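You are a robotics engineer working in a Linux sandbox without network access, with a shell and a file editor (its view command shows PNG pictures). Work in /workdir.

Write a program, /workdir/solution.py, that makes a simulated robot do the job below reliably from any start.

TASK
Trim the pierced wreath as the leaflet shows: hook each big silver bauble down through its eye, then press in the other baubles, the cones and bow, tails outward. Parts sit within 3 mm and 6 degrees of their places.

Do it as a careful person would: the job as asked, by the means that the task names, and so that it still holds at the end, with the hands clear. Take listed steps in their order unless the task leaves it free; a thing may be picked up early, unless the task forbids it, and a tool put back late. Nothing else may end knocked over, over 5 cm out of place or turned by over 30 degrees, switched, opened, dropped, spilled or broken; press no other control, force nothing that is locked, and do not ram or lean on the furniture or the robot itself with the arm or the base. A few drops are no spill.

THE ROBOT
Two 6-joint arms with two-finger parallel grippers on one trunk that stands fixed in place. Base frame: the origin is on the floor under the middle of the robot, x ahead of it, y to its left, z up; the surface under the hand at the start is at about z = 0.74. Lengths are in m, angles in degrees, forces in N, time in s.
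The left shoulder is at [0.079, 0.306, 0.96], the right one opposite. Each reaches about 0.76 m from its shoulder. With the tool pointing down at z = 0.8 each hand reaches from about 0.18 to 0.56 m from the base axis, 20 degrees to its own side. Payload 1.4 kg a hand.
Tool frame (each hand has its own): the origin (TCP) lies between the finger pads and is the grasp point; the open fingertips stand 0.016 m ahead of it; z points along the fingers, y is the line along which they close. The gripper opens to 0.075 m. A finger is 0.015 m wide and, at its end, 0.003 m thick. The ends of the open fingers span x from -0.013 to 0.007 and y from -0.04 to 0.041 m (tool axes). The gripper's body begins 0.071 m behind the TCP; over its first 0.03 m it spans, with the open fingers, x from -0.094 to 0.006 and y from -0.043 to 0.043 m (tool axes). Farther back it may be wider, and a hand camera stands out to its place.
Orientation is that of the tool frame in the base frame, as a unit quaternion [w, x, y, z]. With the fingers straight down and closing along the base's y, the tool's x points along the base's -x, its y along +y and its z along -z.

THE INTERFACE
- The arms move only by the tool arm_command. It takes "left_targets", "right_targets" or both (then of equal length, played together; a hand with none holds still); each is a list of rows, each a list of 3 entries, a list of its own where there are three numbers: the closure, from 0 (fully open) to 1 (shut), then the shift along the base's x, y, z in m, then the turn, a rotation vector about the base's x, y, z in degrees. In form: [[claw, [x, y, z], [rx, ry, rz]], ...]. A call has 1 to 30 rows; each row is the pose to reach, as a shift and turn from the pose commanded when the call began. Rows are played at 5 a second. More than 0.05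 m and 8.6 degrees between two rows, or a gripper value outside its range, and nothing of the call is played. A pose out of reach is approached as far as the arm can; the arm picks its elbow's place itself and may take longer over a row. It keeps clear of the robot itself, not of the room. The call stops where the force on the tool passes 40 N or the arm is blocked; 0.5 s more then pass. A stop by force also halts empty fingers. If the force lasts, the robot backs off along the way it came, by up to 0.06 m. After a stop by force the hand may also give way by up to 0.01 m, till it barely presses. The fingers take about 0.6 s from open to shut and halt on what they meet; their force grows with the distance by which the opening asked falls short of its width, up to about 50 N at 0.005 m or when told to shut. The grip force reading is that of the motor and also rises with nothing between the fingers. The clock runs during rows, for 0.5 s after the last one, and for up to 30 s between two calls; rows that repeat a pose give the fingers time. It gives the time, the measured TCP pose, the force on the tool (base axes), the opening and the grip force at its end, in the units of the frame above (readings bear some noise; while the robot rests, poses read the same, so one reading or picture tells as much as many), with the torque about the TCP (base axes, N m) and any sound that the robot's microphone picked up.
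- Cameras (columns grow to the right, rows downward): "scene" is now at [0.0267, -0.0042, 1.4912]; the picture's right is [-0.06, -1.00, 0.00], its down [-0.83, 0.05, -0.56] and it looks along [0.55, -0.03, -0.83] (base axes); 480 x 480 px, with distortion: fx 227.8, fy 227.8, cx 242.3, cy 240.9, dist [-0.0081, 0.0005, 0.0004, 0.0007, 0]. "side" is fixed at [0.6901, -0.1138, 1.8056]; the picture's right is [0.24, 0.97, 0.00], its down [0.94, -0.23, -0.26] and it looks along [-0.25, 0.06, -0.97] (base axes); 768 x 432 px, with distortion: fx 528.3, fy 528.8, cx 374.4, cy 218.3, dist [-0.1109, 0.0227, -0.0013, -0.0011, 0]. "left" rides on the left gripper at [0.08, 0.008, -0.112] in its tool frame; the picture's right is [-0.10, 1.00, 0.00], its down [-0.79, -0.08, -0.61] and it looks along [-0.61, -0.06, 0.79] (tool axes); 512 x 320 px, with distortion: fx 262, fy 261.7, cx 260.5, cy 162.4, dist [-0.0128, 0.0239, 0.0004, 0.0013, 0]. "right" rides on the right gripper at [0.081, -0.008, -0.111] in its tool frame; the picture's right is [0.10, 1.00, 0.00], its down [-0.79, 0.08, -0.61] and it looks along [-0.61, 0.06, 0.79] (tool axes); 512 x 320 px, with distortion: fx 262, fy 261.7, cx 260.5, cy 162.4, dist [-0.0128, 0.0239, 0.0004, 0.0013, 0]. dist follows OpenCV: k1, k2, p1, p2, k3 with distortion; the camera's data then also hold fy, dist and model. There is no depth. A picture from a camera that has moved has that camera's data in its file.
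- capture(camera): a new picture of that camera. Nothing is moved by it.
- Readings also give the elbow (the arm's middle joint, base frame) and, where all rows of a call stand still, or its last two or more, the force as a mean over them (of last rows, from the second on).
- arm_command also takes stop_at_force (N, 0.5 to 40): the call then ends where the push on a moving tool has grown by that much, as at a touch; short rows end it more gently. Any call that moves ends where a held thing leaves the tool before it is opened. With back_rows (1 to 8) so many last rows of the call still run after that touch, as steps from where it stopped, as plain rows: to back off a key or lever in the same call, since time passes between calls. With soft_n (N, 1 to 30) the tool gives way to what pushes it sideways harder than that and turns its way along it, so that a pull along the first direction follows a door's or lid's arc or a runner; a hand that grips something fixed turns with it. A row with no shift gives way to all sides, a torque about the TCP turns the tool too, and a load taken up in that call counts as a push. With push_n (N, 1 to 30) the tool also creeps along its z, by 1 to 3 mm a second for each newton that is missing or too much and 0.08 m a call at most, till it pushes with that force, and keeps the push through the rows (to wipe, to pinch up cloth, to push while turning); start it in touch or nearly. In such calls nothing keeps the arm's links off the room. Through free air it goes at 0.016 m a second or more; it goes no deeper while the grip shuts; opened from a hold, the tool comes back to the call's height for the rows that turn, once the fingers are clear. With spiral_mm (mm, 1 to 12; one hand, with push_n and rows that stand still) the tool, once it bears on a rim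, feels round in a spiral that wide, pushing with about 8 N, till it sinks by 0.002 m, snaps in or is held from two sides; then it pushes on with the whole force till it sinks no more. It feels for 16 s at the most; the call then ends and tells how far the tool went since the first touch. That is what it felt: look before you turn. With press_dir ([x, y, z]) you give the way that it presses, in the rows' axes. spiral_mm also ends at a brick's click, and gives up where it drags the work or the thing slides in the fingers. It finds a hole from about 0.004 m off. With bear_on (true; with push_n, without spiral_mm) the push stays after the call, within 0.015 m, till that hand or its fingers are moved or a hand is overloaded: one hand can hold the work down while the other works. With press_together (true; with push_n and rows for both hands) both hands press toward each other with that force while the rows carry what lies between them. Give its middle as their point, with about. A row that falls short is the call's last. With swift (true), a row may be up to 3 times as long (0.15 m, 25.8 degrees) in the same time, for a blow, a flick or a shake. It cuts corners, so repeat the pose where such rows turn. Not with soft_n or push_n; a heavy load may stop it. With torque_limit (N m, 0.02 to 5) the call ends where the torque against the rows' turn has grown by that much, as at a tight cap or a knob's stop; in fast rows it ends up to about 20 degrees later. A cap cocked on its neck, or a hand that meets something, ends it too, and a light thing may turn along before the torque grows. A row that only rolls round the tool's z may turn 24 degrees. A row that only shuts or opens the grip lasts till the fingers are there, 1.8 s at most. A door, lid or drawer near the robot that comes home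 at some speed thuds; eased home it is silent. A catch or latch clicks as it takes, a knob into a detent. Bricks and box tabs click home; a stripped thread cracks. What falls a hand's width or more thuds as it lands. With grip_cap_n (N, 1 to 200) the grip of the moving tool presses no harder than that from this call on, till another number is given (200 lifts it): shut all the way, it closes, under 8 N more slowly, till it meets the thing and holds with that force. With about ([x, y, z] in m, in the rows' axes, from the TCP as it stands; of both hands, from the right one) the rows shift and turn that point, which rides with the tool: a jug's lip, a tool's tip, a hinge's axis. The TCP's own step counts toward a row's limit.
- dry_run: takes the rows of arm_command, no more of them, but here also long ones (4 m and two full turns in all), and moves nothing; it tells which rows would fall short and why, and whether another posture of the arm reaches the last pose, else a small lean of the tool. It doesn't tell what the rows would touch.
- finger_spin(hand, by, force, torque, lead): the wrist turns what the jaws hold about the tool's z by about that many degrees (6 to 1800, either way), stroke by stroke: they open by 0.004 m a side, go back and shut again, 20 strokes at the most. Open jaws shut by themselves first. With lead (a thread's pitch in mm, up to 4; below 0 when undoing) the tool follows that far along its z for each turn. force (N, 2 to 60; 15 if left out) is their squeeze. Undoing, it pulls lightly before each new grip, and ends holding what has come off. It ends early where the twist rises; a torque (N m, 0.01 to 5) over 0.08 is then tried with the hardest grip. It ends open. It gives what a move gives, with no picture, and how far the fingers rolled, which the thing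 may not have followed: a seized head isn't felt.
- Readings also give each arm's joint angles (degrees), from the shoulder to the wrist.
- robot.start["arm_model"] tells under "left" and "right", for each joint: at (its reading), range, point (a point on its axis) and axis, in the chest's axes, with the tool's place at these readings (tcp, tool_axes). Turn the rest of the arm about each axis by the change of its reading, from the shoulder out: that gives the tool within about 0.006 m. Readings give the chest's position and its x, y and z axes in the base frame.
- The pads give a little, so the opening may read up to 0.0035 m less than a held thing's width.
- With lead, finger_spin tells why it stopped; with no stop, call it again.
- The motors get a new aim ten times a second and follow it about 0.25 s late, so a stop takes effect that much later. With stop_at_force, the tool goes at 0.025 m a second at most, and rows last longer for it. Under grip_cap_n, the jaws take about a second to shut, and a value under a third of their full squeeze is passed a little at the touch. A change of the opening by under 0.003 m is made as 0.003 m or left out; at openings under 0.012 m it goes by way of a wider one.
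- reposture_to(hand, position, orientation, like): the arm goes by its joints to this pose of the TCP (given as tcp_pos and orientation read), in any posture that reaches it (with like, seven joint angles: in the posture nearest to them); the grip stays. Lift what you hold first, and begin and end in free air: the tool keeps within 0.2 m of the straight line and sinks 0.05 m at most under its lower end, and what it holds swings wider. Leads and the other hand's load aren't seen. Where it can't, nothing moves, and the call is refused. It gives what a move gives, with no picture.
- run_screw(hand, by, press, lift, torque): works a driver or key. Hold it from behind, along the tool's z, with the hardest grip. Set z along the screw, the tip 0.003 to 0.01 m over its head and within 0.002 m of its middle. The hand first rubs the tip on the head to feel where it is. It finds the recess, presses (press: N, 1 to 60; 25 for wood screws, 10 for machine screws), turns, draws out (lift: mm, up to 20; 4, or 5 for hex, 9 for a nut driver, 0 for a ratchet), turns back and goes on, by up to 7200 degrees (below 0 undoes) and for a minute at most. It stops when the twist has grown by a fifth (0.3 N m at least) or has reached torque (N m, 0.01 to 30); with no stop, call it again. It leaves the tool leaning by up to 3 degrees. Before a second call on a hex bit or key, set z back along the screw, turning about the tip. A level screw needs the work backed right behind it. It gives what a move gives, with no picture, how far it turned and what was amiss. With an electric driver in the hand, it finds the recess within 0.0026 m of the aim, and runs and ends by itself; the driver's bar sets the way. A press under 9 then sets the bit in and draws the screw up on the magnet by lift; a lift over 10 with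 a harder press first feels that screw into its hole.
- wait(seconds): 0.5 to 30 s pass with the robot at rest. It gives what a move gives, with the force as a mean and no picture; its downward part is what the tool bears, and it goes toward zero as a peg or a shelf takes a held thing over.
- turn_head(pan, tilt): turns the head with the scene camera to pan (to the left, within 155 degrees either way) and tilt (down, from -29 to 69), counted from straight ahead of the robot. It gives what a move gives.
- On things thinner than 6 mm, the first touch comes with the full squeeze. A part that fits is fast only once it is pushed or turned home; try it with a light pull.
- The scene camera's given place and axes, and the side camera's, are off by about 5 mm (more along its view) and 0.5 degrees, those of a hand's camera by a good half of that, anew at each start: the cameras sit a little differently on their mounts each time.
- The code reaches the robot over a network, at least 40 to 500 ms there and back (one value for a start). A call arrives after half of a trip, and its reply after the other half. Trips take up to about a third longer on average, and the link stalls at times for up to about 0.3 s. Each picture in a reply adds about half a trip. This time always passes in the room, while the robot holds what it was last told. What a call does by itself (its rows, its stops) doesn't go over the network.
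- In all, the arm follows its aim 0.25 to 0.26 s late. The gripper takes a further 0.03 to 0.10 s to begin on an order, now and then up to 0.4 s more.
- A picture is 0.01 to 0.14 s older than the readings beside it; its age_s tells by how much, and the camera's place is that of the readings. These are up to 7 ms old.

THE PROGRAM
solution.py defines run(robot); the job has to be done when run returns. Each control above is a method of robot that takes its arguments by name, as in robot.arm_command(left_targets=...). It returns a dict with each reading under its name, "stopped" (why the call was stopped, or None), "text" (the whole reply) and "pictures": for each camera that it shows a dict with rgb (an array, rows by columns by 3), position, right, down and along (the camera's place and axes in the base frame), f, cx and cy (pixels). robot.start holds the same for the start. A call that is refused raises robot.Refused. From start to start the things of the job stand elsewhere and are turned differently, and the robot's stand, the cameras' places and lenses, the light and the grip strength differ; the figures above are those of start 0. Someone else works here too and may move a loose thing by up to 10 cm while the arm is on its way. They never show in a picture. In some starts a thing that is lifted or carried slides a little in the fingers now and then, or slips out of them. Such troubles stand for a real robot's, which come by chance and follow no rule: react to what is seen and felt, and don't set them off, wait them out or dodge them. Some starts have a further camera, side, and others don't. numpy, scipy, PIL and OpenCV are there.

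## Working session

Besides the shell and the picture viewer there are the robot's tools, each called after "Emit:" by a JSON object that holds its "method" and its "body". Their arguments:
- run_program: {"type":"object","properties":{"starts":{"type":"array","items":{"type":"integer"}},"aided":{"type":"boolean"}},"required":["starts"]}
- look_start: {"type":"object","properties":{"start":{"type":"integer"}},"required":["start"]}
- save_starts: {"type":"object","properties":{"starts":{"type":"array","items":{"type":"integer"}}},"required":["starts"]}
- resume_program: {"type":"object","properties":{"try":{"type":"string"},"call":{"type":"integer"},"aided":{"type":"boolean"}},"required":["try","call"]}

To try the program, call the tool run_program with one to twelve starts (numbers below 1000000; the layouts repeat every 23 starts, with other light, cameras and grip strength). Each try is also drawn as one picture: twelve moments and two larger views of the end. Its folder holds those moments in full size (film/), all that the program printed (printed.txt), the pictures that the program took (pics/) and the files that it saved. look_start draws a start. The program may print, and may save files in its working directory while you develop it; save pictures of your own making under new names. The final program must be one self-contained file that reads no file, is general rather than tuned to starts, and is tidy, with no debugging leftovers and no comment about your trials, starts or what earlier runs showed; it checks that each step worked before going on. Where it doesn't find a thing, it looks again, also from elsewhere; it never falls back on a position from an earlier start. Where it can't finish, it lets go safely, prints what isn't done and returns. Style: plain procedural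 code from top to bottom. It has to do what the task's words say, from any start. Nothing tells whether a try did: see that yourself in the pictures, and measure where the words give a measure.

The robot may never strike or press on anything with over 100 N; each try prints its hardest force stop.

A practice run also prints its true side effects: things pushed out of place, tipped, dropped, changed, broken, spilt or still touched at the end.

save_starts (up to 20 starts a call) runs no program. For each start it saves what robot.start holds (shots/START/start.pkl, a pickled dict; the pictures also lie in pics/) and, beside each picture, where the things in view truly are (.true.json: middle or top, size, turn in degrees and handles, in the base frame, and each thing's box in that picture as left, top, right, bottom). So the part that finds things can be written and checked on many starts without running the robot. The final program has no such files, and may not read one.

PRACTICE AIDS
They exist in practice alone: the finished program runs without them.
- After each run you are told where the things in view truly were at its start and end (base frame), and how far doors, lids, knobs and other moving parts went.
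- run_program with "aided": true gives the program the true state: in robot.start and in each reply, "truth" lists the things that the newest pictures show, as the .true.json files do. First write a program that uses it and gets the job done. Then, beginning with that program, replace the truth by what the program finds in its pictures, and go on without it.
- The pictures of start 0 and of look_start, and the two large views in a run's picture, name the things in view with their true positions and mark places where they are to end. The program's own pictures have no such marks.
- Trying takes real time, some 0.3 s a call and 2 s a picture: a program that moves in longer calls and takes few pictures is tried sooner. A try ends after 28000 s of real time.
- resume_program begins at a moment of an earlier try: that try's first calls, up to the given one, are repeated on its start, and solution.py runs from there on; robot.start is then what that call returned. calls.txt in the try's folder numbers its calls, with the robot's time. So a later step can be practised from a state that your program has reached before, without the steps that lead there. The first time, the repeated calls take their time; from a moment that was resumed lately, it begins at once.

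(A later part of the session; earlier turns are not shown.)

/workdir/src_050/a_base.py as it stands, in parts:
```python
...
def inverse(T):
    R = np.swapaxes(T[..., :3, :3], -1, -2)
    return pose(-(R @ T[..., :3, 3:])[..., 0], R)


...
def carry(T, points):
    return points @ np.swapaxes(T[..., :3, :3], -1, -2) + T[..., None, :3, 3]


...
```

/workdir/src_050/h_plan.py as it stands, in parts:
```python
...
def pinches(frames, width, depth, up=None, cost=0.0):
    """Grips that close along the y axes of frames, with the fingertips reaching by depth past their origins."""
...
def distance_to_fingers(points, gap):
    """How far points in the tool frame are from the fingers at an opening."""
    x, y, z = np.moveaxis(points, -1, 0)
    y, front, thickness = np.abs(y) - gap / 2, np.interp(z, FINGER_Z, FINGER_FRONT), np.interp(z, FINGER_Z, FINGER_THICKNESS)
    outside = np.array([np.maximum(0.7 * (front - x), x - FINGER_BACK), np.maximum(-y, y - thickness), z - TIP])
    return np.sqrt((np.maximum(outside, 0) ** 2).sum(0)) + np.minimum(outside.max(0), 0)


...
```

```bash
cd /workdir && python3 lg.py 050_start40 708 1215 | grep -v "before the grip\|no plan\|plan cost 0\|strokes \|at grip\|wreath again\|~hook+\|~eyed+" | cut -c1-150 | head -120; grep -A45 Traceback runs/050_start38/log.txt | grep "File" | cut -c1-150 | head -30
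```

```text
S 5 n 714 t 1502
 examine hook [510.8 38.4 795.7] z [0.03 0.01 1] [68 4 18] [96 4 18] proof 31 T511,35,781/38/1
 off [0.5 1.2 11.2 -0.5 1.6 -0] True False
   ~eyed 362,106,788/112/116>362,104,788/109/117 n719
   ~hook 405,-101,769/-95/1>403,-101,769/-96/0 n719
 poke from [-1.1 0.5 -3.7 0.1 0.3 -0.1] n=724 gap 0
   ~hook 511,35,781/38/1>509,34,777/37/5 n727
 press 8 n=727 gap 0
   ~hook 509,34,777/37/5>504,37,773/36/22 n728
 press 14 n=728 gap 0
   ~eyed 362,104,788/109/117>363,105,785/109/118 n729
   ~hook 396,121,770/-93/0>397,120,769/-94/1 n729
 press 20 n=729 gap 0
   ~wreath 411,6,756/-88/0>410,6,757/-88/5 n730
   ~eyed 363,105,785/109/118>363,107,780/109/115 n730
   ~hook 403,-101,769/-96/0>405,-101,778/-107/6 n730
 press 26 n=730 gap 0
   ~wreath 410,6,757/-88/5>410,6,755/-89/4 n731
   ~eyed 363,107,780/109/115>363,107,782/110/116 n732
   ~hook 405,-101,778/-107/6>407,-115,782/-119/44 n734
the left arm stopped: stopped in row 9 (left hand): the arm was blocked (hand on something outside); the commanded pose is now the measured one
S 5 n 735 t 1549
   ~wreath 410,6,755/-89/4>415,6,756/-89/0 n736
   ~eyed 363,107,782/110/116>368,106,788/108/113 n736
   ~hook 407,-115,782/-119/44>398,-162,762/101/180 n736
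   ~red 393,-180,758/88/58>399,-190,758/43/58 n736
 examine hook [499.2 41.8 781.2] z [0.52 -0.19 -0.84] [68 18 3] [101 36 18] proof -0 T509,37,769/38/34
 examine hook [499.3 41.8 781] z [0.51 -0.18 -0.84] [94 19 6] [143 38 27] proof -4 T509,37,769/38/34
 examine hook [499.6 41.8 780.7] z [-0.52 0.21 0.83] [132 29 11] [185 29 12] proof 50 T509,37,769/38/34
 off [-11 3.6 -3.8 -12.7 -31.8 0] False False
 plan cost 7.3 edges 75335 legs [(R,8,8,2.8),(put,0,27,4.5)]
the wreath is not where it was
S 5 n 753 t 1598
 examine hook [498.7 42.1 781.1] z [-0.53 0.2 0.83] [83 20 4] [104 20 4] proof 41 T509,37,769/38/34
 off [-14.9 5.6 -3.4 -12.3 -32 -0] False False
 plan cost 8.3 edges 79150 legs [(R,8,8,2.8),(put,9,26,5.5)]
 closed on 7.9 n=779 gap 7 [pop]
   ~wreath 415,6,756/-89/0>416,11,756/-89/0 n784
   ~eyed 368,106,788/108/113>369,111,788/108/114 n784
   ~hook 393,107,777/133/0>395,112,777/133/0 n784
the wreath is not where it was
S 5 n 800 t 1699
 examine hook [502 47.1 782.4] z [-0.53 0.18 0.83] [49 17 4] [96 19 5] proof 26 T510,41,769/37/32
 examine hook [502.1 47.3 782.2] z [-0.5 0.2 0.84] [87 22 7] [144 23 10] proof 29 T510,41,769/37/32
 examine hook [501.7 47.4 782.2] z [-0.51 0.21 0.83] [119 33 9] [188 35 10] proof 54 T510,41,769/37/32
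 off [-14.2 5.1 -2.3 -12.7 -31 0] False False
 plan cost 18.4 edges 82228 legs [(R,8,33,1.6),(L,19,pass,4.3),(put,0,13,1.2),(L,19,30,2.2),(put,9,60,9.2)]
 closed on 7.9 n=817 gap 6.7 [pop]
   ~wreath 416,11,756/-89/0>416,13,756/-90/0 n822
   ~eyed 369,111,788/108/114>370,113,788/107/114 n822
   ~hook 395,112,777/133/0>396,114,777/132/0 n822
the wreath is not where it was
S 5 n 828 t 1771
 examine hook [504 45.9 782.3] z [-0.47 0.24 0.85] [76 16 10] [91 20 10] proof 24 T511,41,770/35/31
 off [-13.8 5.2 -2.2 -14.6 -28.4 -0] False False
 plan cost 18.4 edges 82102 legs [(R,8,23,1.4),(L,19,pass,4.4),(put,0,7,1.0),(L,19,35,2.5),(put,9,55,9.1)]
   ~eyed 370,113,788/107/114>372,114,788/107/114 n847
 closed on 7.9 n=847 gap 7 [pop]
   ~wreath 416,13,756/-90/0>413,12,756/-91/0 n850
   ~eyed 372,114,788/107/114>370,114,788/106/114 n850
   ~hook 396,114,777/132/0>396,114,777/131/0 n850
the wreath is not where it was
S 5 n 861 t 1843
 examine hook [501.9 44.1 781.4] z [-0.43 0.22 0.87] [91 13 10] [93 18 10] proof 10 T509,38,770/34/31
 off [-12.7 5.7 -3.1 -13.4 -25.9 -0] False False
there is no way to bring the hook part to its place
S 5 n 866 t 1856
 examine hook [500.8 43.7 782.4] z [-0.47 0.19 0.86] [84 20 10] [94 20 11] proof 32 T509,38,770/34/31
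 off [-13.8 5.3 -2.1 -11.6 -28 0] False False
 plan cost 18.5 edges 82512 legs [(R,8,33,1.3),(L,19,pass,4.3),(put,0,18,1.3),(L,19,35,2.5),(put,9,55,9.1)]
 closed on 7.9 n=881 gap 6.7 [pop]
   ~wreath 413,12,756/-91/0>411,12,756/-92/0 n884
   ~eyed 370,114,788/106/114>369,114,788/106/114 n884
   ~hook 396,114,777/131/0>394,114,777/131/0 n884
the wreath is not where it was
S 5 n 896 t 1928
 examine hook [499.9 43.4 783.8] z [-0.46 0.21 0.86] [65 11 7] [96 12 7] proof 18 T507,38,770/33/29
 off [-13.4 5.5 -0.7 -12.5 -27.5 -0] False False
there is no way to bring the hook part to its place
S 5 n 901 t 1940
 examine hook [500.7 43.2 783] z [-0.43 0.22 0.88] [74 10 9] [100 11 12] proof 15 T507,38,770/33/29
 off [-12.6 5.2 -1.4 -13.4 -25.7 -0] False False
 plan cost 18.7 edges 80012 legs [(R,8,24,1.3),(L,19,pass,4.5),(put,0,15,1.2),(L,19,32,2.3),(put,9,58,9.3)]
 closed on 7.9 n=917 gap 7 [pop]
   ~wreath 411,12,756/-92/0>409,15,756/-92/0 n920
   ~eyed 369,114,788/106/114>367,117,788/105/114 n920
   ~hook 394,114,777/131/0>393,117,777/130/0 n920
the wreath is not where it was
S 5 n 932 t 2014
 examine hook [496.6 46.7 782] z [-0.41 0.2 0.89] [31 10 0] [91 18 5] proof -0 T505,39,770/32/27
 examine hook [500.5 45.3 781.2] z [-0.51 0.2 0.83] [80 24 5] [127 24 5] proof 29 T505,39,770/32/27
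 off [-9.5 4 -3.2 -12.4 -31.2 -0] False False
 plan cost 5.3 edges 30542 legs [(R,8,7,1.7),(put,0,27,3.7)]
   ~wreath 409,15,756/-92/0>408,17,756/-93/0 n953
   ~eyed 367,117,788/105/114>369,120,788/104/114 n953
   ~hook 393,117,777/130/0>394,120,777/129/0 n953
 closed on 7.9 n=953 gap 7.3 [pop]
   ~wreath 408,17,756/-93/0>405,21,756/-95/0 n956
   ~eyed 369,120,788/104/114>369,125,788/103/114 n956
   ~hook 394,120,777/129/0>394,124,777/127/0 n958
the wreath is not where it was
S 5 n 970 t 2099
 examine hook [495.9 46.4 784.1] z [-0.4 0.2 0.9] [76 19 7] [100 20 7] proof 33 T503,40,771/29/26
 off [-11.7 5.3 -0.4 -12.2 -23.5 -0] False False
 plan cost 11.3 edges 79242 legs [(L,19,26,3.1),(put,0,3,8.2)]
   ~eyed 518,4,788/149/115>519,3,789/142/111 n976
   ~hook 394,124,777/127/0>396,123,777/127/0 n988
 closed on 19.4 n=988 gap 18.6 [pop]
   ~wreath 405,21,756/-95/0>402,22,756/-95/0 n991
   ~eyed 369,125,788/103/114>366,126,788/103/114 n991
   ~hook 396,123,777/127/0>391,125,777/128/0 n991
the wreath is not where it was
S 5 n 998 t 2160
 examine hook [494.2 47.2 784.4] z [-0.38 0.2 0.9] [81 12 14] [95 12 14] proof 27 T500,42,771/29/25
 off [-11.1 5.5 -0.1 -11.8 -22.6 -0] False False
 plan cost 11.3 edges 75920 legs [(L,19,26,2.0),(put,9,5,9.4)]
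 closed on 19.4 n=1009 gap 18.6 [pop]
   ~wreath 402,22,756/-95/0>399,22,756/-94/0 n1012
   ~eyed 366,126,788/103/114>361,126,788/103/114 n1012
   ~hook 391,125,777/128/0>387,125,777/128/0 n1012
  File "/workdir/dv.py", line 119, in dev_run
  File "/workdir/core.py", line 3006, in do_job
  File "/workdir/core.py", line 3001, in trim
  File "/workdir/core.py", line 2955, in fill
  File "/workdir/core.py", line 2945, in advance
  File "/workdir/core.py", line 2719, in put
  File "/workdir/core.py", line 2697, in hand_over
  File "/workdir/core.py", line 2409, in close_on
  File "/workdir/core.py", line 2376, in reach_in
  File "/workdir/core.py", line 1742, in short_of
  File "/workdir/core.py", line 1720, in elbow_still
  File "/workdir/core.py", line 71, in difference
  File "scipy/spatial/transform/_rotation.pyx", line 1159, in scipy.spatial.transform._rotation.Rotation.from_matrix
```

```bash
cd /workdir && sed -n '/^def joints_for/,/^FINGER_Z/p;/^def tool_of/,$p' src/a_base.py; sed -n 1,34p src/a_base.py; cat runs/050*/log.txt | grep -v "^ " | grep -v -E "^STEP|^VERDICT|^Not done" | sed -E 's/[0-9.]+/N/g; s/left|right/X/g' | sort | uniq -c | sort -rn | cut -c1-190 | head -40
```

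```text
def joints_for(arm, T, lean=0.0):
    """The joint readings at which the tool truly is at T."""
    q = backward(arm, inverse(foot_error(arm, arm.errors)) @ T)
    return q - joint_error(arm, q, lean, arm.errors)


def joint_room(q, limits=LIMITS):
    """The least distance to a joint's limit; negative where q cannot be reached."""
    return np.nan_to_num(np.minimum(q - limits[0], limits[1] - q).min(-1), nan=-1.0)


# ---------------------------------------------------------------- keeping clear of things

FINGER_Z = np.array([-60, -51, -48, -42, -31, -20, -10, -2, 4, 9, 13, 16]) * MM
def tool_of(arm):
    return true_tool(arm, arm.q, arm.lean)


def anchor():
    """After a call that was cut short, command each arm to be where it is, so that its aim is known again."""
    take_readings(reply := world.robot.wait(seconds=0.5))
    for arm in world.arms.values():
        arm.aim, arm.adrift = arm.q.copy(), True
    for name, arm in world.arms.items():
        try:
            take_readings(world.robot.reposture_to(hand=name, position=reply[name + "_tcp_pos"],
                                                   orientation=reply[name + "_orientation"], like=reply[name + "_joint angles"]))
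            arm.adrift = False
        except world.robot.Refused as refusal:
            print(refusal)


def play(arm, aims, **options):
    """Send joint aims as rows."""
    aims = np.clip(aims, np.minimum(LIMITS[0] - 2 * DEG, arm.aim), np.maximum(LIMITS[1] + 2 * DEG, arm.aim))
    for first in range(0, len(aims), 30):
        steps = difference(forward(arm, aims[first:first + 30]), forward(arm, arm.aim))
        rows = [[arm.claw, step[:3].tolist(), (step[3:] / DEG).tolist()] for step in steps]
        try:
            reply = world.robot.arm_command(**{arm.name + "_targets": rows}, **options)
        except world.robot.Refused as refusal:
            raise Trouble(f"the {arm.name} arm refused a move: {refusal}") from refusal
        arm.aim = aims[first:first + 30][-1]
        take_readings(reply)
        short = [key for key in reply if "out of reach" in key]
        if reply["stopped"] or short:
            anchor()
            raise Trouble(f"the {arm.name} arm stopped: {reply['stopped'] or reply[short[0]]}")


def ramp(arm, start, end, pace=1.0):
    """Evenly spaced joint angles from start to end, each within a row's reach of the one before."""
    steps = np.diff(forward(arm, np.linspace(start, end, 9)), axis=0)
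    length = max(norm(steps[:, :3, 3]).max() / 0.04, norm(steps[:, :3, :3].reshape(-1, 9)).max() / (10 * DEG))
    return list(np.linspace(start, end, int(8 * length / pace) + 2)[1:])


def follow(arm, waypoints):
    """Pass through joint waypoints, leading each joint by its friction."""
    aims, q = [arm.aim], arm.q
    for goal in waypoints:
        way = np.sign(goal - q) * (np.abs(goal - q) > 0.1 * DEG)
        aims += ramp(arm, aims[-1], goal + friction_lag(arm, goal, way))
        arm.way, slid, q = way, np.abs(goal - q) > 2 * DEG, goal
    play(arm, aims[1:] + aims[-1:] * 2)
    for _ in range(2):
        if (np.abs(arm.aim - arm.q - arm.lag_bias) > friction_lag(arm, arm.q, 1.3) - arm.lag_bias + 0.3 * DEG).any():
            play(arm, aims[-1:] * 2)
    arm.lean, arm.leads = np.where(slid & UNLOADED, arm.way, arm.lean), np.zeros((3, 6))
    miss = np.clip(arm.aim - arm.q - friction_lag(arm, arm.q, arm.way), -0.5 * DEG, 0.5 * DEG) * slid
    arm.lag_bias = arm.lag_bias + 0.1 * miss * ~UNLOADED
    arm.lag_scale = np.clip(arm.lag_scale + 0.1 * miss * arm.way / DEG, 0.5, 1.8)


def joint_distance(a, b):
    return norm((b - a) * [1.5, 1.5, 1, 0.6, 0.6, 0.4])


def detours(arm, goal):
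    """Joint angles over and behind the two ends of a move, through which it may lead."""
    nodes = []
    for q in (arm.q, goal, (arm.q + goal) / 2):
        tool = true_tool(arm, q)
        nodes += [joints_for(arm, shifted(tool, rise * way)) for rise in (0.05, 0.11) for way in (UP, -tool[:3, 2])]
        nodes += [q - [0, lift * DEG, 0, 0, 0, 0] for lift in (12, 30)]
        nodes.append(np.r_[q[0], arm.park[1:4], 0, q[5]])
    return [tuple(q) for q in nodes if joint_room(q) > 0]


def explore(start, goal, is_free):
    """Grow trees of random free moves from both ends till they meet; gives the path, or None."""
    trees = [{start: [start]}, {goal: [goal]}]
    for attempt in range(700):
        own, other = trees if attempt % 2 else trees[::-1]
        target = random.uniform(*LIMITS)
        near = min(own, key=partial(joint_distance, target))
        new = tuple(near + (target - near) * min(1, random.uniform(0.1, 0.7) / joint_distance(target, near)))
        if is_free(near, new):
            own[new] = own[near] + [new]
            if is_free(new, across := min(other, key=partial(joint_distance, np.array(new)))):
                path = own[new] + other[across][::-1]
                return path[::-1] if path[0] == goal else path
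    return None


def route(arm, goal):
    """Waypoints on which the arm and what it holds keep clear of everything."""
    if joint_room(goal) < 0:
        raise Trouble(f"the {arm.name} arm does not reach")
    start, end = tuple(arm.q), tuple(goal)
    at_ends = np.minimum(room_at(arm, np.array([start, end])), 0.015)[..., None]
    slopes = 0.03 + 2 * np.maximum(-at_ends, 0)

    @cache
    def is_free(a, b):
        path = np.linspace(a, b, int(joint_distance(np.array(a), b) / (1.5 * DEG)) + 3)
        wanted = (at_ends + slopes * np.array([joint_distance(arm.q, path), joint_distance(goal, path)])).min(1)
        wanted = np.minimum(wanted, 0.025) - 0.002
        return all((room_at(arm, path[some]) > wanted[:, some]).all() for some in (slice(3, None, 8), slice(None)))

    if is_free(start, end):
        return [goal]
    paths = [(start, *via, end) for count in (1, 2) for via in itertools.permutations(detours(arm, goal), count)]
    paths.sort(key=lambda path: (joint_distance(np.array(path[1:]), path[:-1]) + 0.05).sum())
    path = next((path for path in paths if all(map(is_free, path, path[1:]))), None) or explore(start, end, is_free)
    if not path:
        raise Trouble(f"no free way for the {arm.name} arm")
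    waypoints = [start]
    while waypoints[-1] != end:
        waypoints.append(next(node for node in path[::-1] if is_free(waypoints[-1], node)))
    return np.array(waypoints[1:])


def travel(arm, goal):
    follow(arm, route(arm, goal))
    if arm.adrift:
        anchor()
        follow(arm, [goal])


def set_fingers(arm, gap, **options):
    arm.claw = float(np.clip(1 - gap / OPENING, 0, 1))
    play(arm, [arm.aim] * 4, **options)


def other_arm(arm):
    return world.arms["left" if arm.name == "right" else "right"]


def is_parked(arm):
    return np.abs(arm.q - arm.park).max() < 5 * DEG


def park(arm):
    if not is_parked(arm):
        travel(arm, arm.park)


def make_way(arm, goal):
    """Park the other arm if it is near the way of this one."""
    spheres = arm_spheres(arm, np.linspace(arm.q, goal, 8), arm.gap).reshape(-1, 4)
    if (distance_to_arm(spheres[:, :3], other_arm(arm)) - spheres[:, 3]).min() < 0.02:
        park(other_arm(arm))


def start_arms():
    for name, side in (("left", 1), ("right", -1)):
        world.arms[name] = Record(name=name, shoulder=np.array([0.06, 0.3 * side, 0.96]), errors=ERROR_MEAN.copy(),
                                  park=np.array([55 * side, -12, 100, 75, 0, 0]) * DEG, claw=0.0, q=None, adrift=False,
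                                  way=np.zeros(6), lean=np.zeros(6), leads=np.zeros((3, 6)),
                                  lag_bias=np.zeros(6), lag_scale=np.ones(6), gains=np.ones(3, np.float32))
    take_readings(world.robot.start)
    for arm in world.arms.values():
        make_view(world.robot.start["pictures"][arm.name], arm)
"""Trim the pierced wreath as the leaflet shows.

The arms are first calibrated against the wreath's own hole pattern. Every part is then found
by fitting its shape to the edges in the hand cameras' pictures, carried to its place (set down
and taken anew on the way where one grip cannot do it), pressed home and checked.
Lengths are in metres, angles in radians and poses are 4x4 matrices in the base frame.
"""
import itertools
from collections import Counter
from functools import cache, partial
from types import SimpleNamespace as Record

import cv2
import numpy as np
from scipy.spatial import ConvexHull
from scipy.spatial.transform import Rotation

MM, DEG = 0.001, np.pi / 180
UP = np.array([0.0, 0.0, 1.0])
TABLE = 0.74
random = np.random.default_rng(0)
world = Record(robot=None, arms={}, wreath=None, boxes={}, parts=[], heard="", current=None,
               floor=TABLE + 0.08, wreath_sure=False, boards_sure=False, steps=Counter())


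class Trouble(Exception):
    """A step did not work out and has to be planned anew."""


class WreathLost(Trouble):
    """The wreath has to be found anew."""


# ---------------------------------------------------------------- poses
     57 no free way for the X arm
     46 there is no way to bring the hook part to its place
     39 the wreath is not where it was
     19 the hook part is not where it was
      9 the X arm stopped: stopped in row N (X hand): the held thing X the tool; the commanded pose is now the measured one
      8 there is no way to bring the gold part to its place
      7 the silver part is not where it was
      6 the X arm cannot go straight on
      5 the hook part was not gripped as planned
      5 the gold part does not go in
      5 the gold part cannot be looked at
      5 the cone part is not where it was
      5 the X arm has no place to look from
      5 no hook part is to be found
      4 the cone part is not seen in the fingers
      3 the hook part does not go in
      3 the X board was not where it had been
      3 the X arm stopped: stopped in row N (X hand): the arm was blocked (hand on something outside); the commanded pose is now the measured one
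      2 the wreath is not made out
      2 the hook part has moved in the fingers
      2 the cone part does not go in
      2 the X arm stopped: row N (row N: the arm would meet the robot's body; short by N m and N degrees)
      2 the X arm does not reach
      1 the silver part has moved
      1 the silver bauble's eye is not over the hole
      1 the red part does not go in
      1 the hook part has moved
      1 the gold part is not seen in the fingers
      1 the gold part has moved in the fingers
      1 the bow part was not gripped as planned
      1 the bow part does not go in
      1 the X hand does not get down
      1 the X arm stopped: stopped in row N (X hand): the arm was blocked; the commanded pose is now the measured one
      1 the X arm stopped: row N (row N: the arm would meet the other arm; short by N m and N degrees)
      1 the X arm stopped: row N (row N: the arm can't take that pose from this posture; short by N m and N degrees)
      1 the X arm stopped: row N (row N: joint N at its end (N is at the shoulder); short by N m and N degrees)
      1 numpyNlinalgNLinAlgError: SVD did not converge
      1 it found no way there; nothing moved
      1 Traceback (most recent call last):
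      1 
```

```bash
cd /workdir && cat > t80.py <<'E'
from t18 import *
face=np.array([[x,3.95,z] for x in np.linspace(-5,5,6) for z in np.linspace(-5,5,6)])*MM
for lo,hi in ((-1,2),(2,5)):
    G,W,_=pinches(at(3000,[lo,0,1],(0,0),[hi,0,1]),0.0079,(1.5,4))
    cover=(distance_to_fingers(carry(inverse(G),face),0.0079)<0.01*MM).mean(1)
    tilt=np.degrees(np.arctan2(-G[:,0,2],-G[:,2,2]))
    for t in range(-90,90,20):
        m=(tilt>t)&(tilt<t+20); say(lo,hi,'lean to +x',t+10,np.percentile(cover[m],[5,50,95]))
E
python3 t80.py; sed -n '/^def spring/,/^def /p;/^def fit_part/,/^def search_part/p' src/e_fit.py | head -150 | grep -v "^$" | head -120
```

```text
-1 2 lean to +x -80 [0.64 0.78 0.92]
-1 2 lean to +x -60 [0.58 0.75 0.89]
-1 2 lean to +x -40 [0.58 0.72 0.83]
-1 2 lean to +x -20 [0.56 0.69 0.77]
-1 2 lean to +x 0 [0.53 0.67 0.72]
-1 2 lean to +x 20 [0.53 0.64 0.75]
-1 2 lean to +x 40 [0.51 0.68 0.81]
-1 2 lean to +x 60 [0.5  0.67 0.82]
-1 2 lean to +x 80 [0.5  0.67 0.83]
2 5 lean to +x -80 [0.83 0.97 1.  ]
2 5 lean to +x -60 [0.78 0.86 0.97]
2 5 lean to +x -40 [0.68 0.78 0.92]
2 5 lean to +x -20 [0.56 0.69 0.79]
2 5 lean to +x 0 [0.42 0.56 0.69]
2 5 lean to +x 20 [0.36 0.5  0.67]
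2 5 lean to +x 40 [0.28 0.42 0.64]
2 5 lean to +x 60 [0.28 0.44 0.58]
2 5 lean to +x 80 [0.28 0.44 0.61]
def fit_part(part, views, T, stiffness, reaches=(8, 5, 3, 2, 2), prior=None):
    """Refine a part's pose on its outline in the views, in each of which it may be shifted or swollen a little."""
    prior, count = T if prior is None else prior, len(part.shape.materials)
    for reach in reaches:
        matches = [edges for view in views if (edges := find_edges(part, view, T, reach))]
        slips = np.zeros((len(matches), 3))
        for _ in range(3):
            normal, gradient, couplings = stiffness.copy(), stiffness @ difference(T, prior), []
            for edges, slip in zip(matches, slips):
                misses = edge_misses(edges, nudged(T, SMALL_STEPS))
                J = np.c_[(misses[1:] - misses[0]).T / 1e-5, edges.normals, edges.pieces < len(part.shape.solids)]
                edges.miss = misses[0] + J[:, 6:] @ slip
                weighted = J.T * edges.trust / (1 + (2.5 * edges.miss / reach) ** 2)
                H, g = weighted @ J, weighted @ misses[0]
                own = np.linalg.inv(H[6:, 6:] + np.diag((VIEW_NOISE * [edges.view.slack, edges.view.slack, 1]) ** -2))
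                normal += H[:6, :6] - H[:6, 6:] @ own @ H[6:, :6]
                gradient += g[:6] - H[:6, 6:] @ own @ g[6:]
                couplings.append((own, H[6:, :6], g[6:]))
            step = -np.linalg.solve(normal, gradient)
            T, slips = nudged(T, step), [-own @ (g + H @ step) for own, H, g in couplings]
    met, expected = np.zeros((2, count))
    for edges in matches:
        edges.met = (edges.trust > 0.2) & (np.abs(edges.miss) < 1.2)
        met += np.bincount(edges.pieces, edges.met, count)
        expected += np.bincount(edges.pieces, minlength=count)
    return Record(pose=T, covariance=np.linalg.inv(normal), met=met, expected=expected, matches=matches, slips=slips)
def probe_merit(shape, views, T):
    """How well the colours agree with the shape at each of the poses T."""
    merit = np.zeros(len(T))
    for view in views:
        centres = project(view, T[:, None, :3, 3])
        radius = shape.core * view.focal[0] / norm(T[0, :3, 3] - view.pose[:3, 3])
        for name, points, weight in shape.probes:
            pixels = project(view, carry(T, points))
            likeness = cv2.GaussianBlur(cv2.dilate(cue(view, name), np.ones((1 + 2 * (name == "wire"),) * 2)), (0, 0), 1)
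            usual = np.maximum(0.3 * view.free, cv2.blur(likeness, (17, 17)) * (name == "wire"))
            counted = norm(pixels - centres) > radius if norm(points).min() > shape.core else 1
            if shape.kind == "silver":
                counted = counted * plain_behind(view.pose[None, :3, 3], carry(T, points).reshape(-1, 3)).reshape(len(T), -1)
            merit += weight * (sample(likeness - usual, pixels) * counted).mean(1)
    heights = carry(T, shape.spheres[:, :3])[..., 2] - shape.spheres[:, 3]
    return merit / len(views) - np.maximum(TABLE - 0.002 - heights.min(1), 0) / 0.02 - heights[:, -1] / 0.3
def likely_poses(shape, views, centre, spread):
    """A few distinct poses near a centre that agree best with the colours in the views."""
    T = pose(centre + random.normal(size=(12000, 3)) * spread / 2, Rotation.random(12000, random).as_matrix())
    merit = probe_merit(shape, views, T)
    for keep, angle in ((150, 14), (80, 10), (40, 7), (20, 5), (12, 3), (6, 0)):
        marks, chosen = carry(T, shape.marks), []
        for i in np.argsort(-merit)[:600]:
            if len(chosen) < keep and (norm(marks[chosen] - marks[i]).max(-1, initial=0) > 0.006).all():
                chosen.append(i)
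        T = T[chosen]
        if not angle:
            return T
        steps = random.normal(size=(len(T), 2400 // keep, 6)) * np.repeat([spread * angle / 14, angle * DEG], 3)
        trials = nudged(T[:, None], steps * (np.arange(steps.shape[1]) > 0)[:, None])
        merits = probe_merit(shape, views, trials.reshape(-1, 4, 4)).reshape(len(T), -1)
        T, merit = trials[np.arange(len(T)), merits.argmax(1)], merits.max(1)
def votes(shape, views, centres):
    """How well a blob of the shape's colour and size shows at each centre, over the views that can see it."""
    around = polar(1, np.arange(8) * np.pi / 4)[:, :2]
    total, count = np.zeros((2, len(centres)))
    for view in views:
        pixels, distance = project(view, centres), norm(centres - view.pose[:3, 3])
        shown = seen(view, centres)
        if shown.any():
            shown[shown] = unhidden(view.pose[:3, 3], centres[shown] + UP * shape.core / 2)
        offsets = around * (shape.core * view.focal[0] / distance)[:, None, None]
        likeness = cv2.GaussianBlur(cue(view, shape.materials[0]), (0, 0), 1.5)
        inner, middle, outer = (sample(likeness, pixels[:, None] + k * offsets).mean(1) for k in (0.3, 0.65, 1.5))
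        weight = shown * np.minimum(0.3 / distance, 1.5) ** 2
        total, count = total + weight * ((inner + middle) / 2 - 0.7 * outer), count + weight
    return total / (count + 0.3)
def grid(low, high, cell):
    return np.stack(np.meshgrid(*map(np.arange, low, high, [cell] * 3), indexing="ij"), -1).reshape(-1, 3)
def spring(shift, angle):
def spring(shift, angle):
    return np.diag(np.r_[np.ones(3) * shift, np.ones(3) * angle] ** -2.0)
    return np.diag(np.r_[np.ones(3) * shift, np.ones(3) * angle] ** -2.0)
def edge_field(view):
def edge_field(view):
    """The direction of the edges in a picture, as the cosine and sine of twice their normal's angle."""
    if "edges" not in view.cues:
        image = cv2.GaussianBlur(np.log(view.rgb), (0, 0), 0.8)
        dx, dy = (cv2.Sobel(image, -1, *order, scale=0.125) for order in ((1, 0), (0, 1)))
        xx, yy, xy = (cv2.GaussianBlur(product.mean(2), (0, 0), 0.7) for product in (dx * dx, dy * dy, dx * dy))
        view.cues["edges"] = np.dstack([xx - yy, 2 * xy]) * (view.free / (xx + yy + 0.012 ** 2))[..., None]
    return view.cues["edges"]
def rim_votes(shape, views, centres):
    """How well the rim of a ball shows around each of a set of centres."""
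    total = np.zeros(len(centres))
    for view in views:
        pixels = project(view, ball_rims(view.pose[:3, 3], centres, shape.radius))
        x, y = unit(np.roll(pixels, 1, 1) - np.roll(pixels, -1, 1)).transpose(2, 0, 1)
        total += (sample(edge_field(view), pixels) * np.dstack([y * y - x * x, -2 * x * y])).sum(-1).mean(1)
    return total / len(views)
def search_part(part, views, centre, hints=()):
```

```bash
cd /workdir && ls && wc -l src/*.py && cat solution.py && cat src/j_job.py
```

```text
__pycache__
build.py
cal17.pkl
cal22.pkl
cal4.pkl
cal8.pkl
core.py
crops.py
cue.py
d2.py
dev.py
dev_solution.py
dv.py
e1.py
e2.py
e3.py
e4.py
e5.py
e6.py
e7.py
e8.py
ed.py
fr.py
gr.py
kin.py
lay.py
lg.py
lib.py
lint.py
mont.py
o.py
off.py
pics
pics.py
rec.py
runs
shots
shp.py
solution.py
src
src_037
src_038
src_044
src_046
src_050
start0
steps.py
summ.py
t1.py
t10.py
t11.py
t12.py
t13.py
t14.py
t15.py
t16.py
t17.py
t18.py
t19.py
t2.py
t20.py
t21.py
t3.py
t30.py
t31.py
t32.py
t33.py
t34.py
t35.py
t36.py
t37.py
t4.py
t40.py
t41.py
t42.py
t43.py
t44.py
t45.py
t46.py
t47.py
t5.py
t50.py
t51.py
t52.py
t53.py
t54.py
t55.py
t56.py
t57.py
t58.py
t59.py
t6.py
t60.py
t61.py
t62.py
t63.py
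t64.py
t65.py
t66.py
t67.py
t68.py
t69.py
t7.py
t70.py
t71.py
t72.py
t73.py
t74.py
t75.py
t76.py
t77.py
t78.py
t79.py
t8.py
t80.py
t9.py
up.py
v
vis0.py
wm1.py
wm2.py
wm3.py
wm4.py
wm5.py
wm6.py
wreath_mean.npy
wviews.pkl
x_drag.py
x_hook.py
x_press.py
   513 src/a_base.py
   449 src/b_wreath.py
    90 src/c_room.py
   100 src/d_shapes.py
   295 src/e_fit.py
   203 src/f_find.py
   128 src/g_hands.py
   547 src/h_plan.py
   488 src/i_carry.py
   222 src/j_job.py
  3035 total
import sys
sys.path.insert(0, '/workdir')
import dv
def run(robot):
    dv.dev_run(robot, limit=4500)


# ---------------------------------------------------------------- the job

def set_up():
    """Calibrate the arms and find everything on the table."""
    start_arms()
    for attempts_left in range(3, -1, -1):
        try:
            for arm in world.arms.values():
                park(arm)
            find_leaflet(glance_at_wreath())
            calibrate()
            break
        except Trouble as trouble:
            print(trouble)
            if not attempts_left:
                raise
    search_table(world.arms.values())


def stands_in(part, place):
    """Whether a part stands in the hole of a place, at whatever depth."""
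    mouth = carry(world.wreath, polar(HOLE_CIRCLE, PLACES[place][1] * DEG)[None])
    if part.kind == "silver":
        return norm(part.pose[:3, 3] - goals(place)[0, :3, 3]) < 4 * MM
    along = carry(inverse(part.pose), mouth)[0] - part.shape.marks[0]
    return part.pose[2, 2] > np.cos(25 * DEG) and norm(along[:2]) < 4 * MM and along[2] > MM


def off_seat(part, place):
    """How far a part is from its place sideways and in height, whichever way it is turned."""
    local = carry(inverse(world.wreath), part.pose[None, :3, 3])[0] - polar(HOLE_CIRCLE, PLACES[place][1] * DEG)
    return np.abs([norm(local[:2]), local[2]] - np.array(SEATS[part.kind])[::2] * MM)


def is_fast(part, place):
    """Whether a part has been pressed or hooked into a place, so that the wreath would come along with it."""
    fixed = part_at(place + 3) if part.kind == "silver" else part.presses or part.snapped
    return bool(fixed) and off_seat(part, place).max() < 4 * MM


def is_home(part, place):
    off = difference(part.pose, nearest_goal(part, place))
    if part.kind == "silver":
        return norm(off[:3]) < 3 * MM and norm(off[3:]) < (5 if is_fast(part, place) or world.steps[place] > 5 else 4) * DEG
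    seated = is_fast(part, place) and (part.snapped or off_seat(part, place)[1] < 2 * MM)
    return seated and (part.kind != "bow" or abs(off[5]) < 3.5 * DEG)


def is_lying(part):
    """Whether a part lies loose, not in a hole."""
    spheres = placed(part.pose, part.shape.spheres)
    return (spheres[:, 2] - spheres[:, 3]).min() > support(part.pose[None, :3, 3])[0][0] - 3 * MM


def free_parts(place):
    """The parts that may go to a place: of its kind and not in another place of that kind."""
    kind = PLACES[place][0]
    others = [other for other, (host, _) in enumerate(PLACES) if host == kind != "silver" and other != place]
    return [part for part in world.parts if part.kind == kind and part.place is None
            and (part.holder or not any(stands_in(part, other) for other in others))]


def choose_part(place):
    """The part to go on with for a place: the one in hand, else the nearest that has not given trouble."""
    kind, goal = PLACES[place][0], goals(place)[0]
    if missing(kind) and not any(part.holder or part.failures < 5 for part in free_parts(place)):
        world.steps[place] += 3
        search_table(world.arms.values())
    if not free_parts(place):
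        raise Trouble(f"no {kind} part is to be found")
    return min(free_parts(place), key=lambda part: (part.holder is None, not stands_in(part, place), part.failures // 5,
                                                    part is not world.current, norm(part.pose[:3, 3] - goal[:3, 3])))


def find_way(part, ends):
    """The next leg toward one of the poses ends, or None; the grips are drawn by chance, so a second search may find one."""
    return plan(part, ends) or plan(part, ends)


def go_on_with_held(part, place):
    if leg := not has_slipped(part) and not is_inserted(part) and find_way(part, goals(place)):
        put(part, leg, place)
    else:
        set_down(part)


def drive_home(part, place):
    """Press on a part that stands in its place, or grip it there to turn and press it."""
    rest = nearest_goal(part, place)
    if part.kind != "silver" and abs(difference(part.pose, rest)[5]) < 3.5 * DEG and (part.failures + part.presses) % 3 < 2:
        return poke(part, place)
    leg = find_way(part, rest[None])
    if not leg or not leg.home:
        raise Trouble(f"there is no room to grip the {part.kind} part in its place")
    turn_home(part, place, take(part, leg))


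def advance(place):
    """Take the next step toward filling a place."""
    part = world.current = choose_part(place)
    if part.holder:
        return go_on_with_held(part, place)
    if not examine(part) or not is_new(part):
        forget(part)
        adopt_parts(part.views, 2)
        raise Trouble(f"the {part.kind} part is not where it was")
    off = difference(part.pose, nearest_goal(part, place))
    print("  off", off * np.repeat([1e3, 1 / DEG], 3), stands_in(part, place), is_fast(part, place))  #D
    dev_mark("seen", part, part.pose)  #D
    if is_home(part, place):
        part.place = place
        return
    if not any(part is free for free in free_parts(place)):
        return
    started = part.kind != "silver" and stands_in(part, place) and part.presses < 4 and norm(off[3:]) < 40 * DEG
    if started or is_fast(part, place):
        return drive_home(part, place)
    check_boards(part.views)
    check_neighbours(part)
    stroke = is_lying(part) and stands_up(part) and plan_stroke(part)
    leg = None if stroke else find_way(part, goals(place))
    if is_lying(part) and not stroke and (leg is None or part.failures > 2 + 2 * part.strokes):
        stroke = plan_stroke(part)
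    if stroke:
        return rake(part, stroke)
    if leg is None:
        raise Trouble(f"there is no way to bring the {part.kind} part to its place")
    take(part, leg)
    lift(part, leg)
    put(part, leg, place)


def fill(place, patience):
    """Work on a place till its part is home or so many steps have been spent on it."""
    while not part_at(place) and world.steps[place] < patience and (PLACES[place][0] != "hook" or part_at(place - 3)):
        print("STEP place", place, "n", world.robot.n, "t %.0f" % world.robot.clock)  #D
        world.steps[place] += 1
        try:
            try:
                advance(place)
                world.wreath_sure = world.boards_sure = False
            except WreathLost as trouble:
                print(trouble)
                find_wreath_again()
        except Trouble as trouble:
            print(trouble)
            if world.current:
                world.current.failures += 1
        dev_checkpoint()  #D
    free_hands()
    for part in world.parts:
        part.views = []


def free_hands():
    """Set down whatever is held, or let it go where it is if there is no way to a free spot."""
    for part in world.parts:
        for way in (set_down, set_down, set_down, let_go):
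            try:
                if part.holder:
                    way(part)
            except Trouble as trouble:
                print(trouble)


def inspect():
    """Look over the wreath; a part that does not show as it should has to be looked at closely."""
    views = []
    for arm in [*world.arms.values()] * 2:
        views.append(look_at_wreath(arm, 0.24, 0.34))
        register(views[-1])
    for part in world.parts:
        if part.place is not None:
            home = nearest_goal(part, part.place)
            fit = fit_part(part, views, home, spring(1.5 * MM, 3 * DEG), (4, 3, 2, 2))
            off = difference(fit.pose, home)
            print("  inspect", part.place, part.kind, off * np.repeat([1e3, 1 / DEG], 3), fit.met, fit.expected)  #D
            if fit.met.sum() < 0.35 * fit.expected.sum() or norm(off[:3]) > 3 * MM or norm(off[3:]) > 5 * DEG:
                part.place = None


def trim(count, patiences=(16, 36)):
    """Fill the first so many places in their order, and go over those again that are left."""
    for patience in patiences:
        for place in range(count):
            fill(place, patience)


def do_job():
    for count in (3, 6, len(PLACES)):
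        trim(count)
    try:
        inspect()
    except WreathLost:
        find_wreath_again()
        inspect()
    trim(len(PLACES), [42])


def run(robot):
    world.robot = robot
    try:
        set_up()
        do_job()
    except Trouble as trouble:
        print(trouble)
    finish()


def finish():
    """Get the hands clear and tell what is left undone."""
    free_hands()
    for arm in world.arms.values():
        try:
            park(arm)
        except Trouble as trouble:
            print(trouble)
    for place, (kind, angle) in enumerate(PLACES):
        if not part_at(place):
            print(f"Not done: the {kind} part at {angle:.0f} degrees on the wreath.")
```

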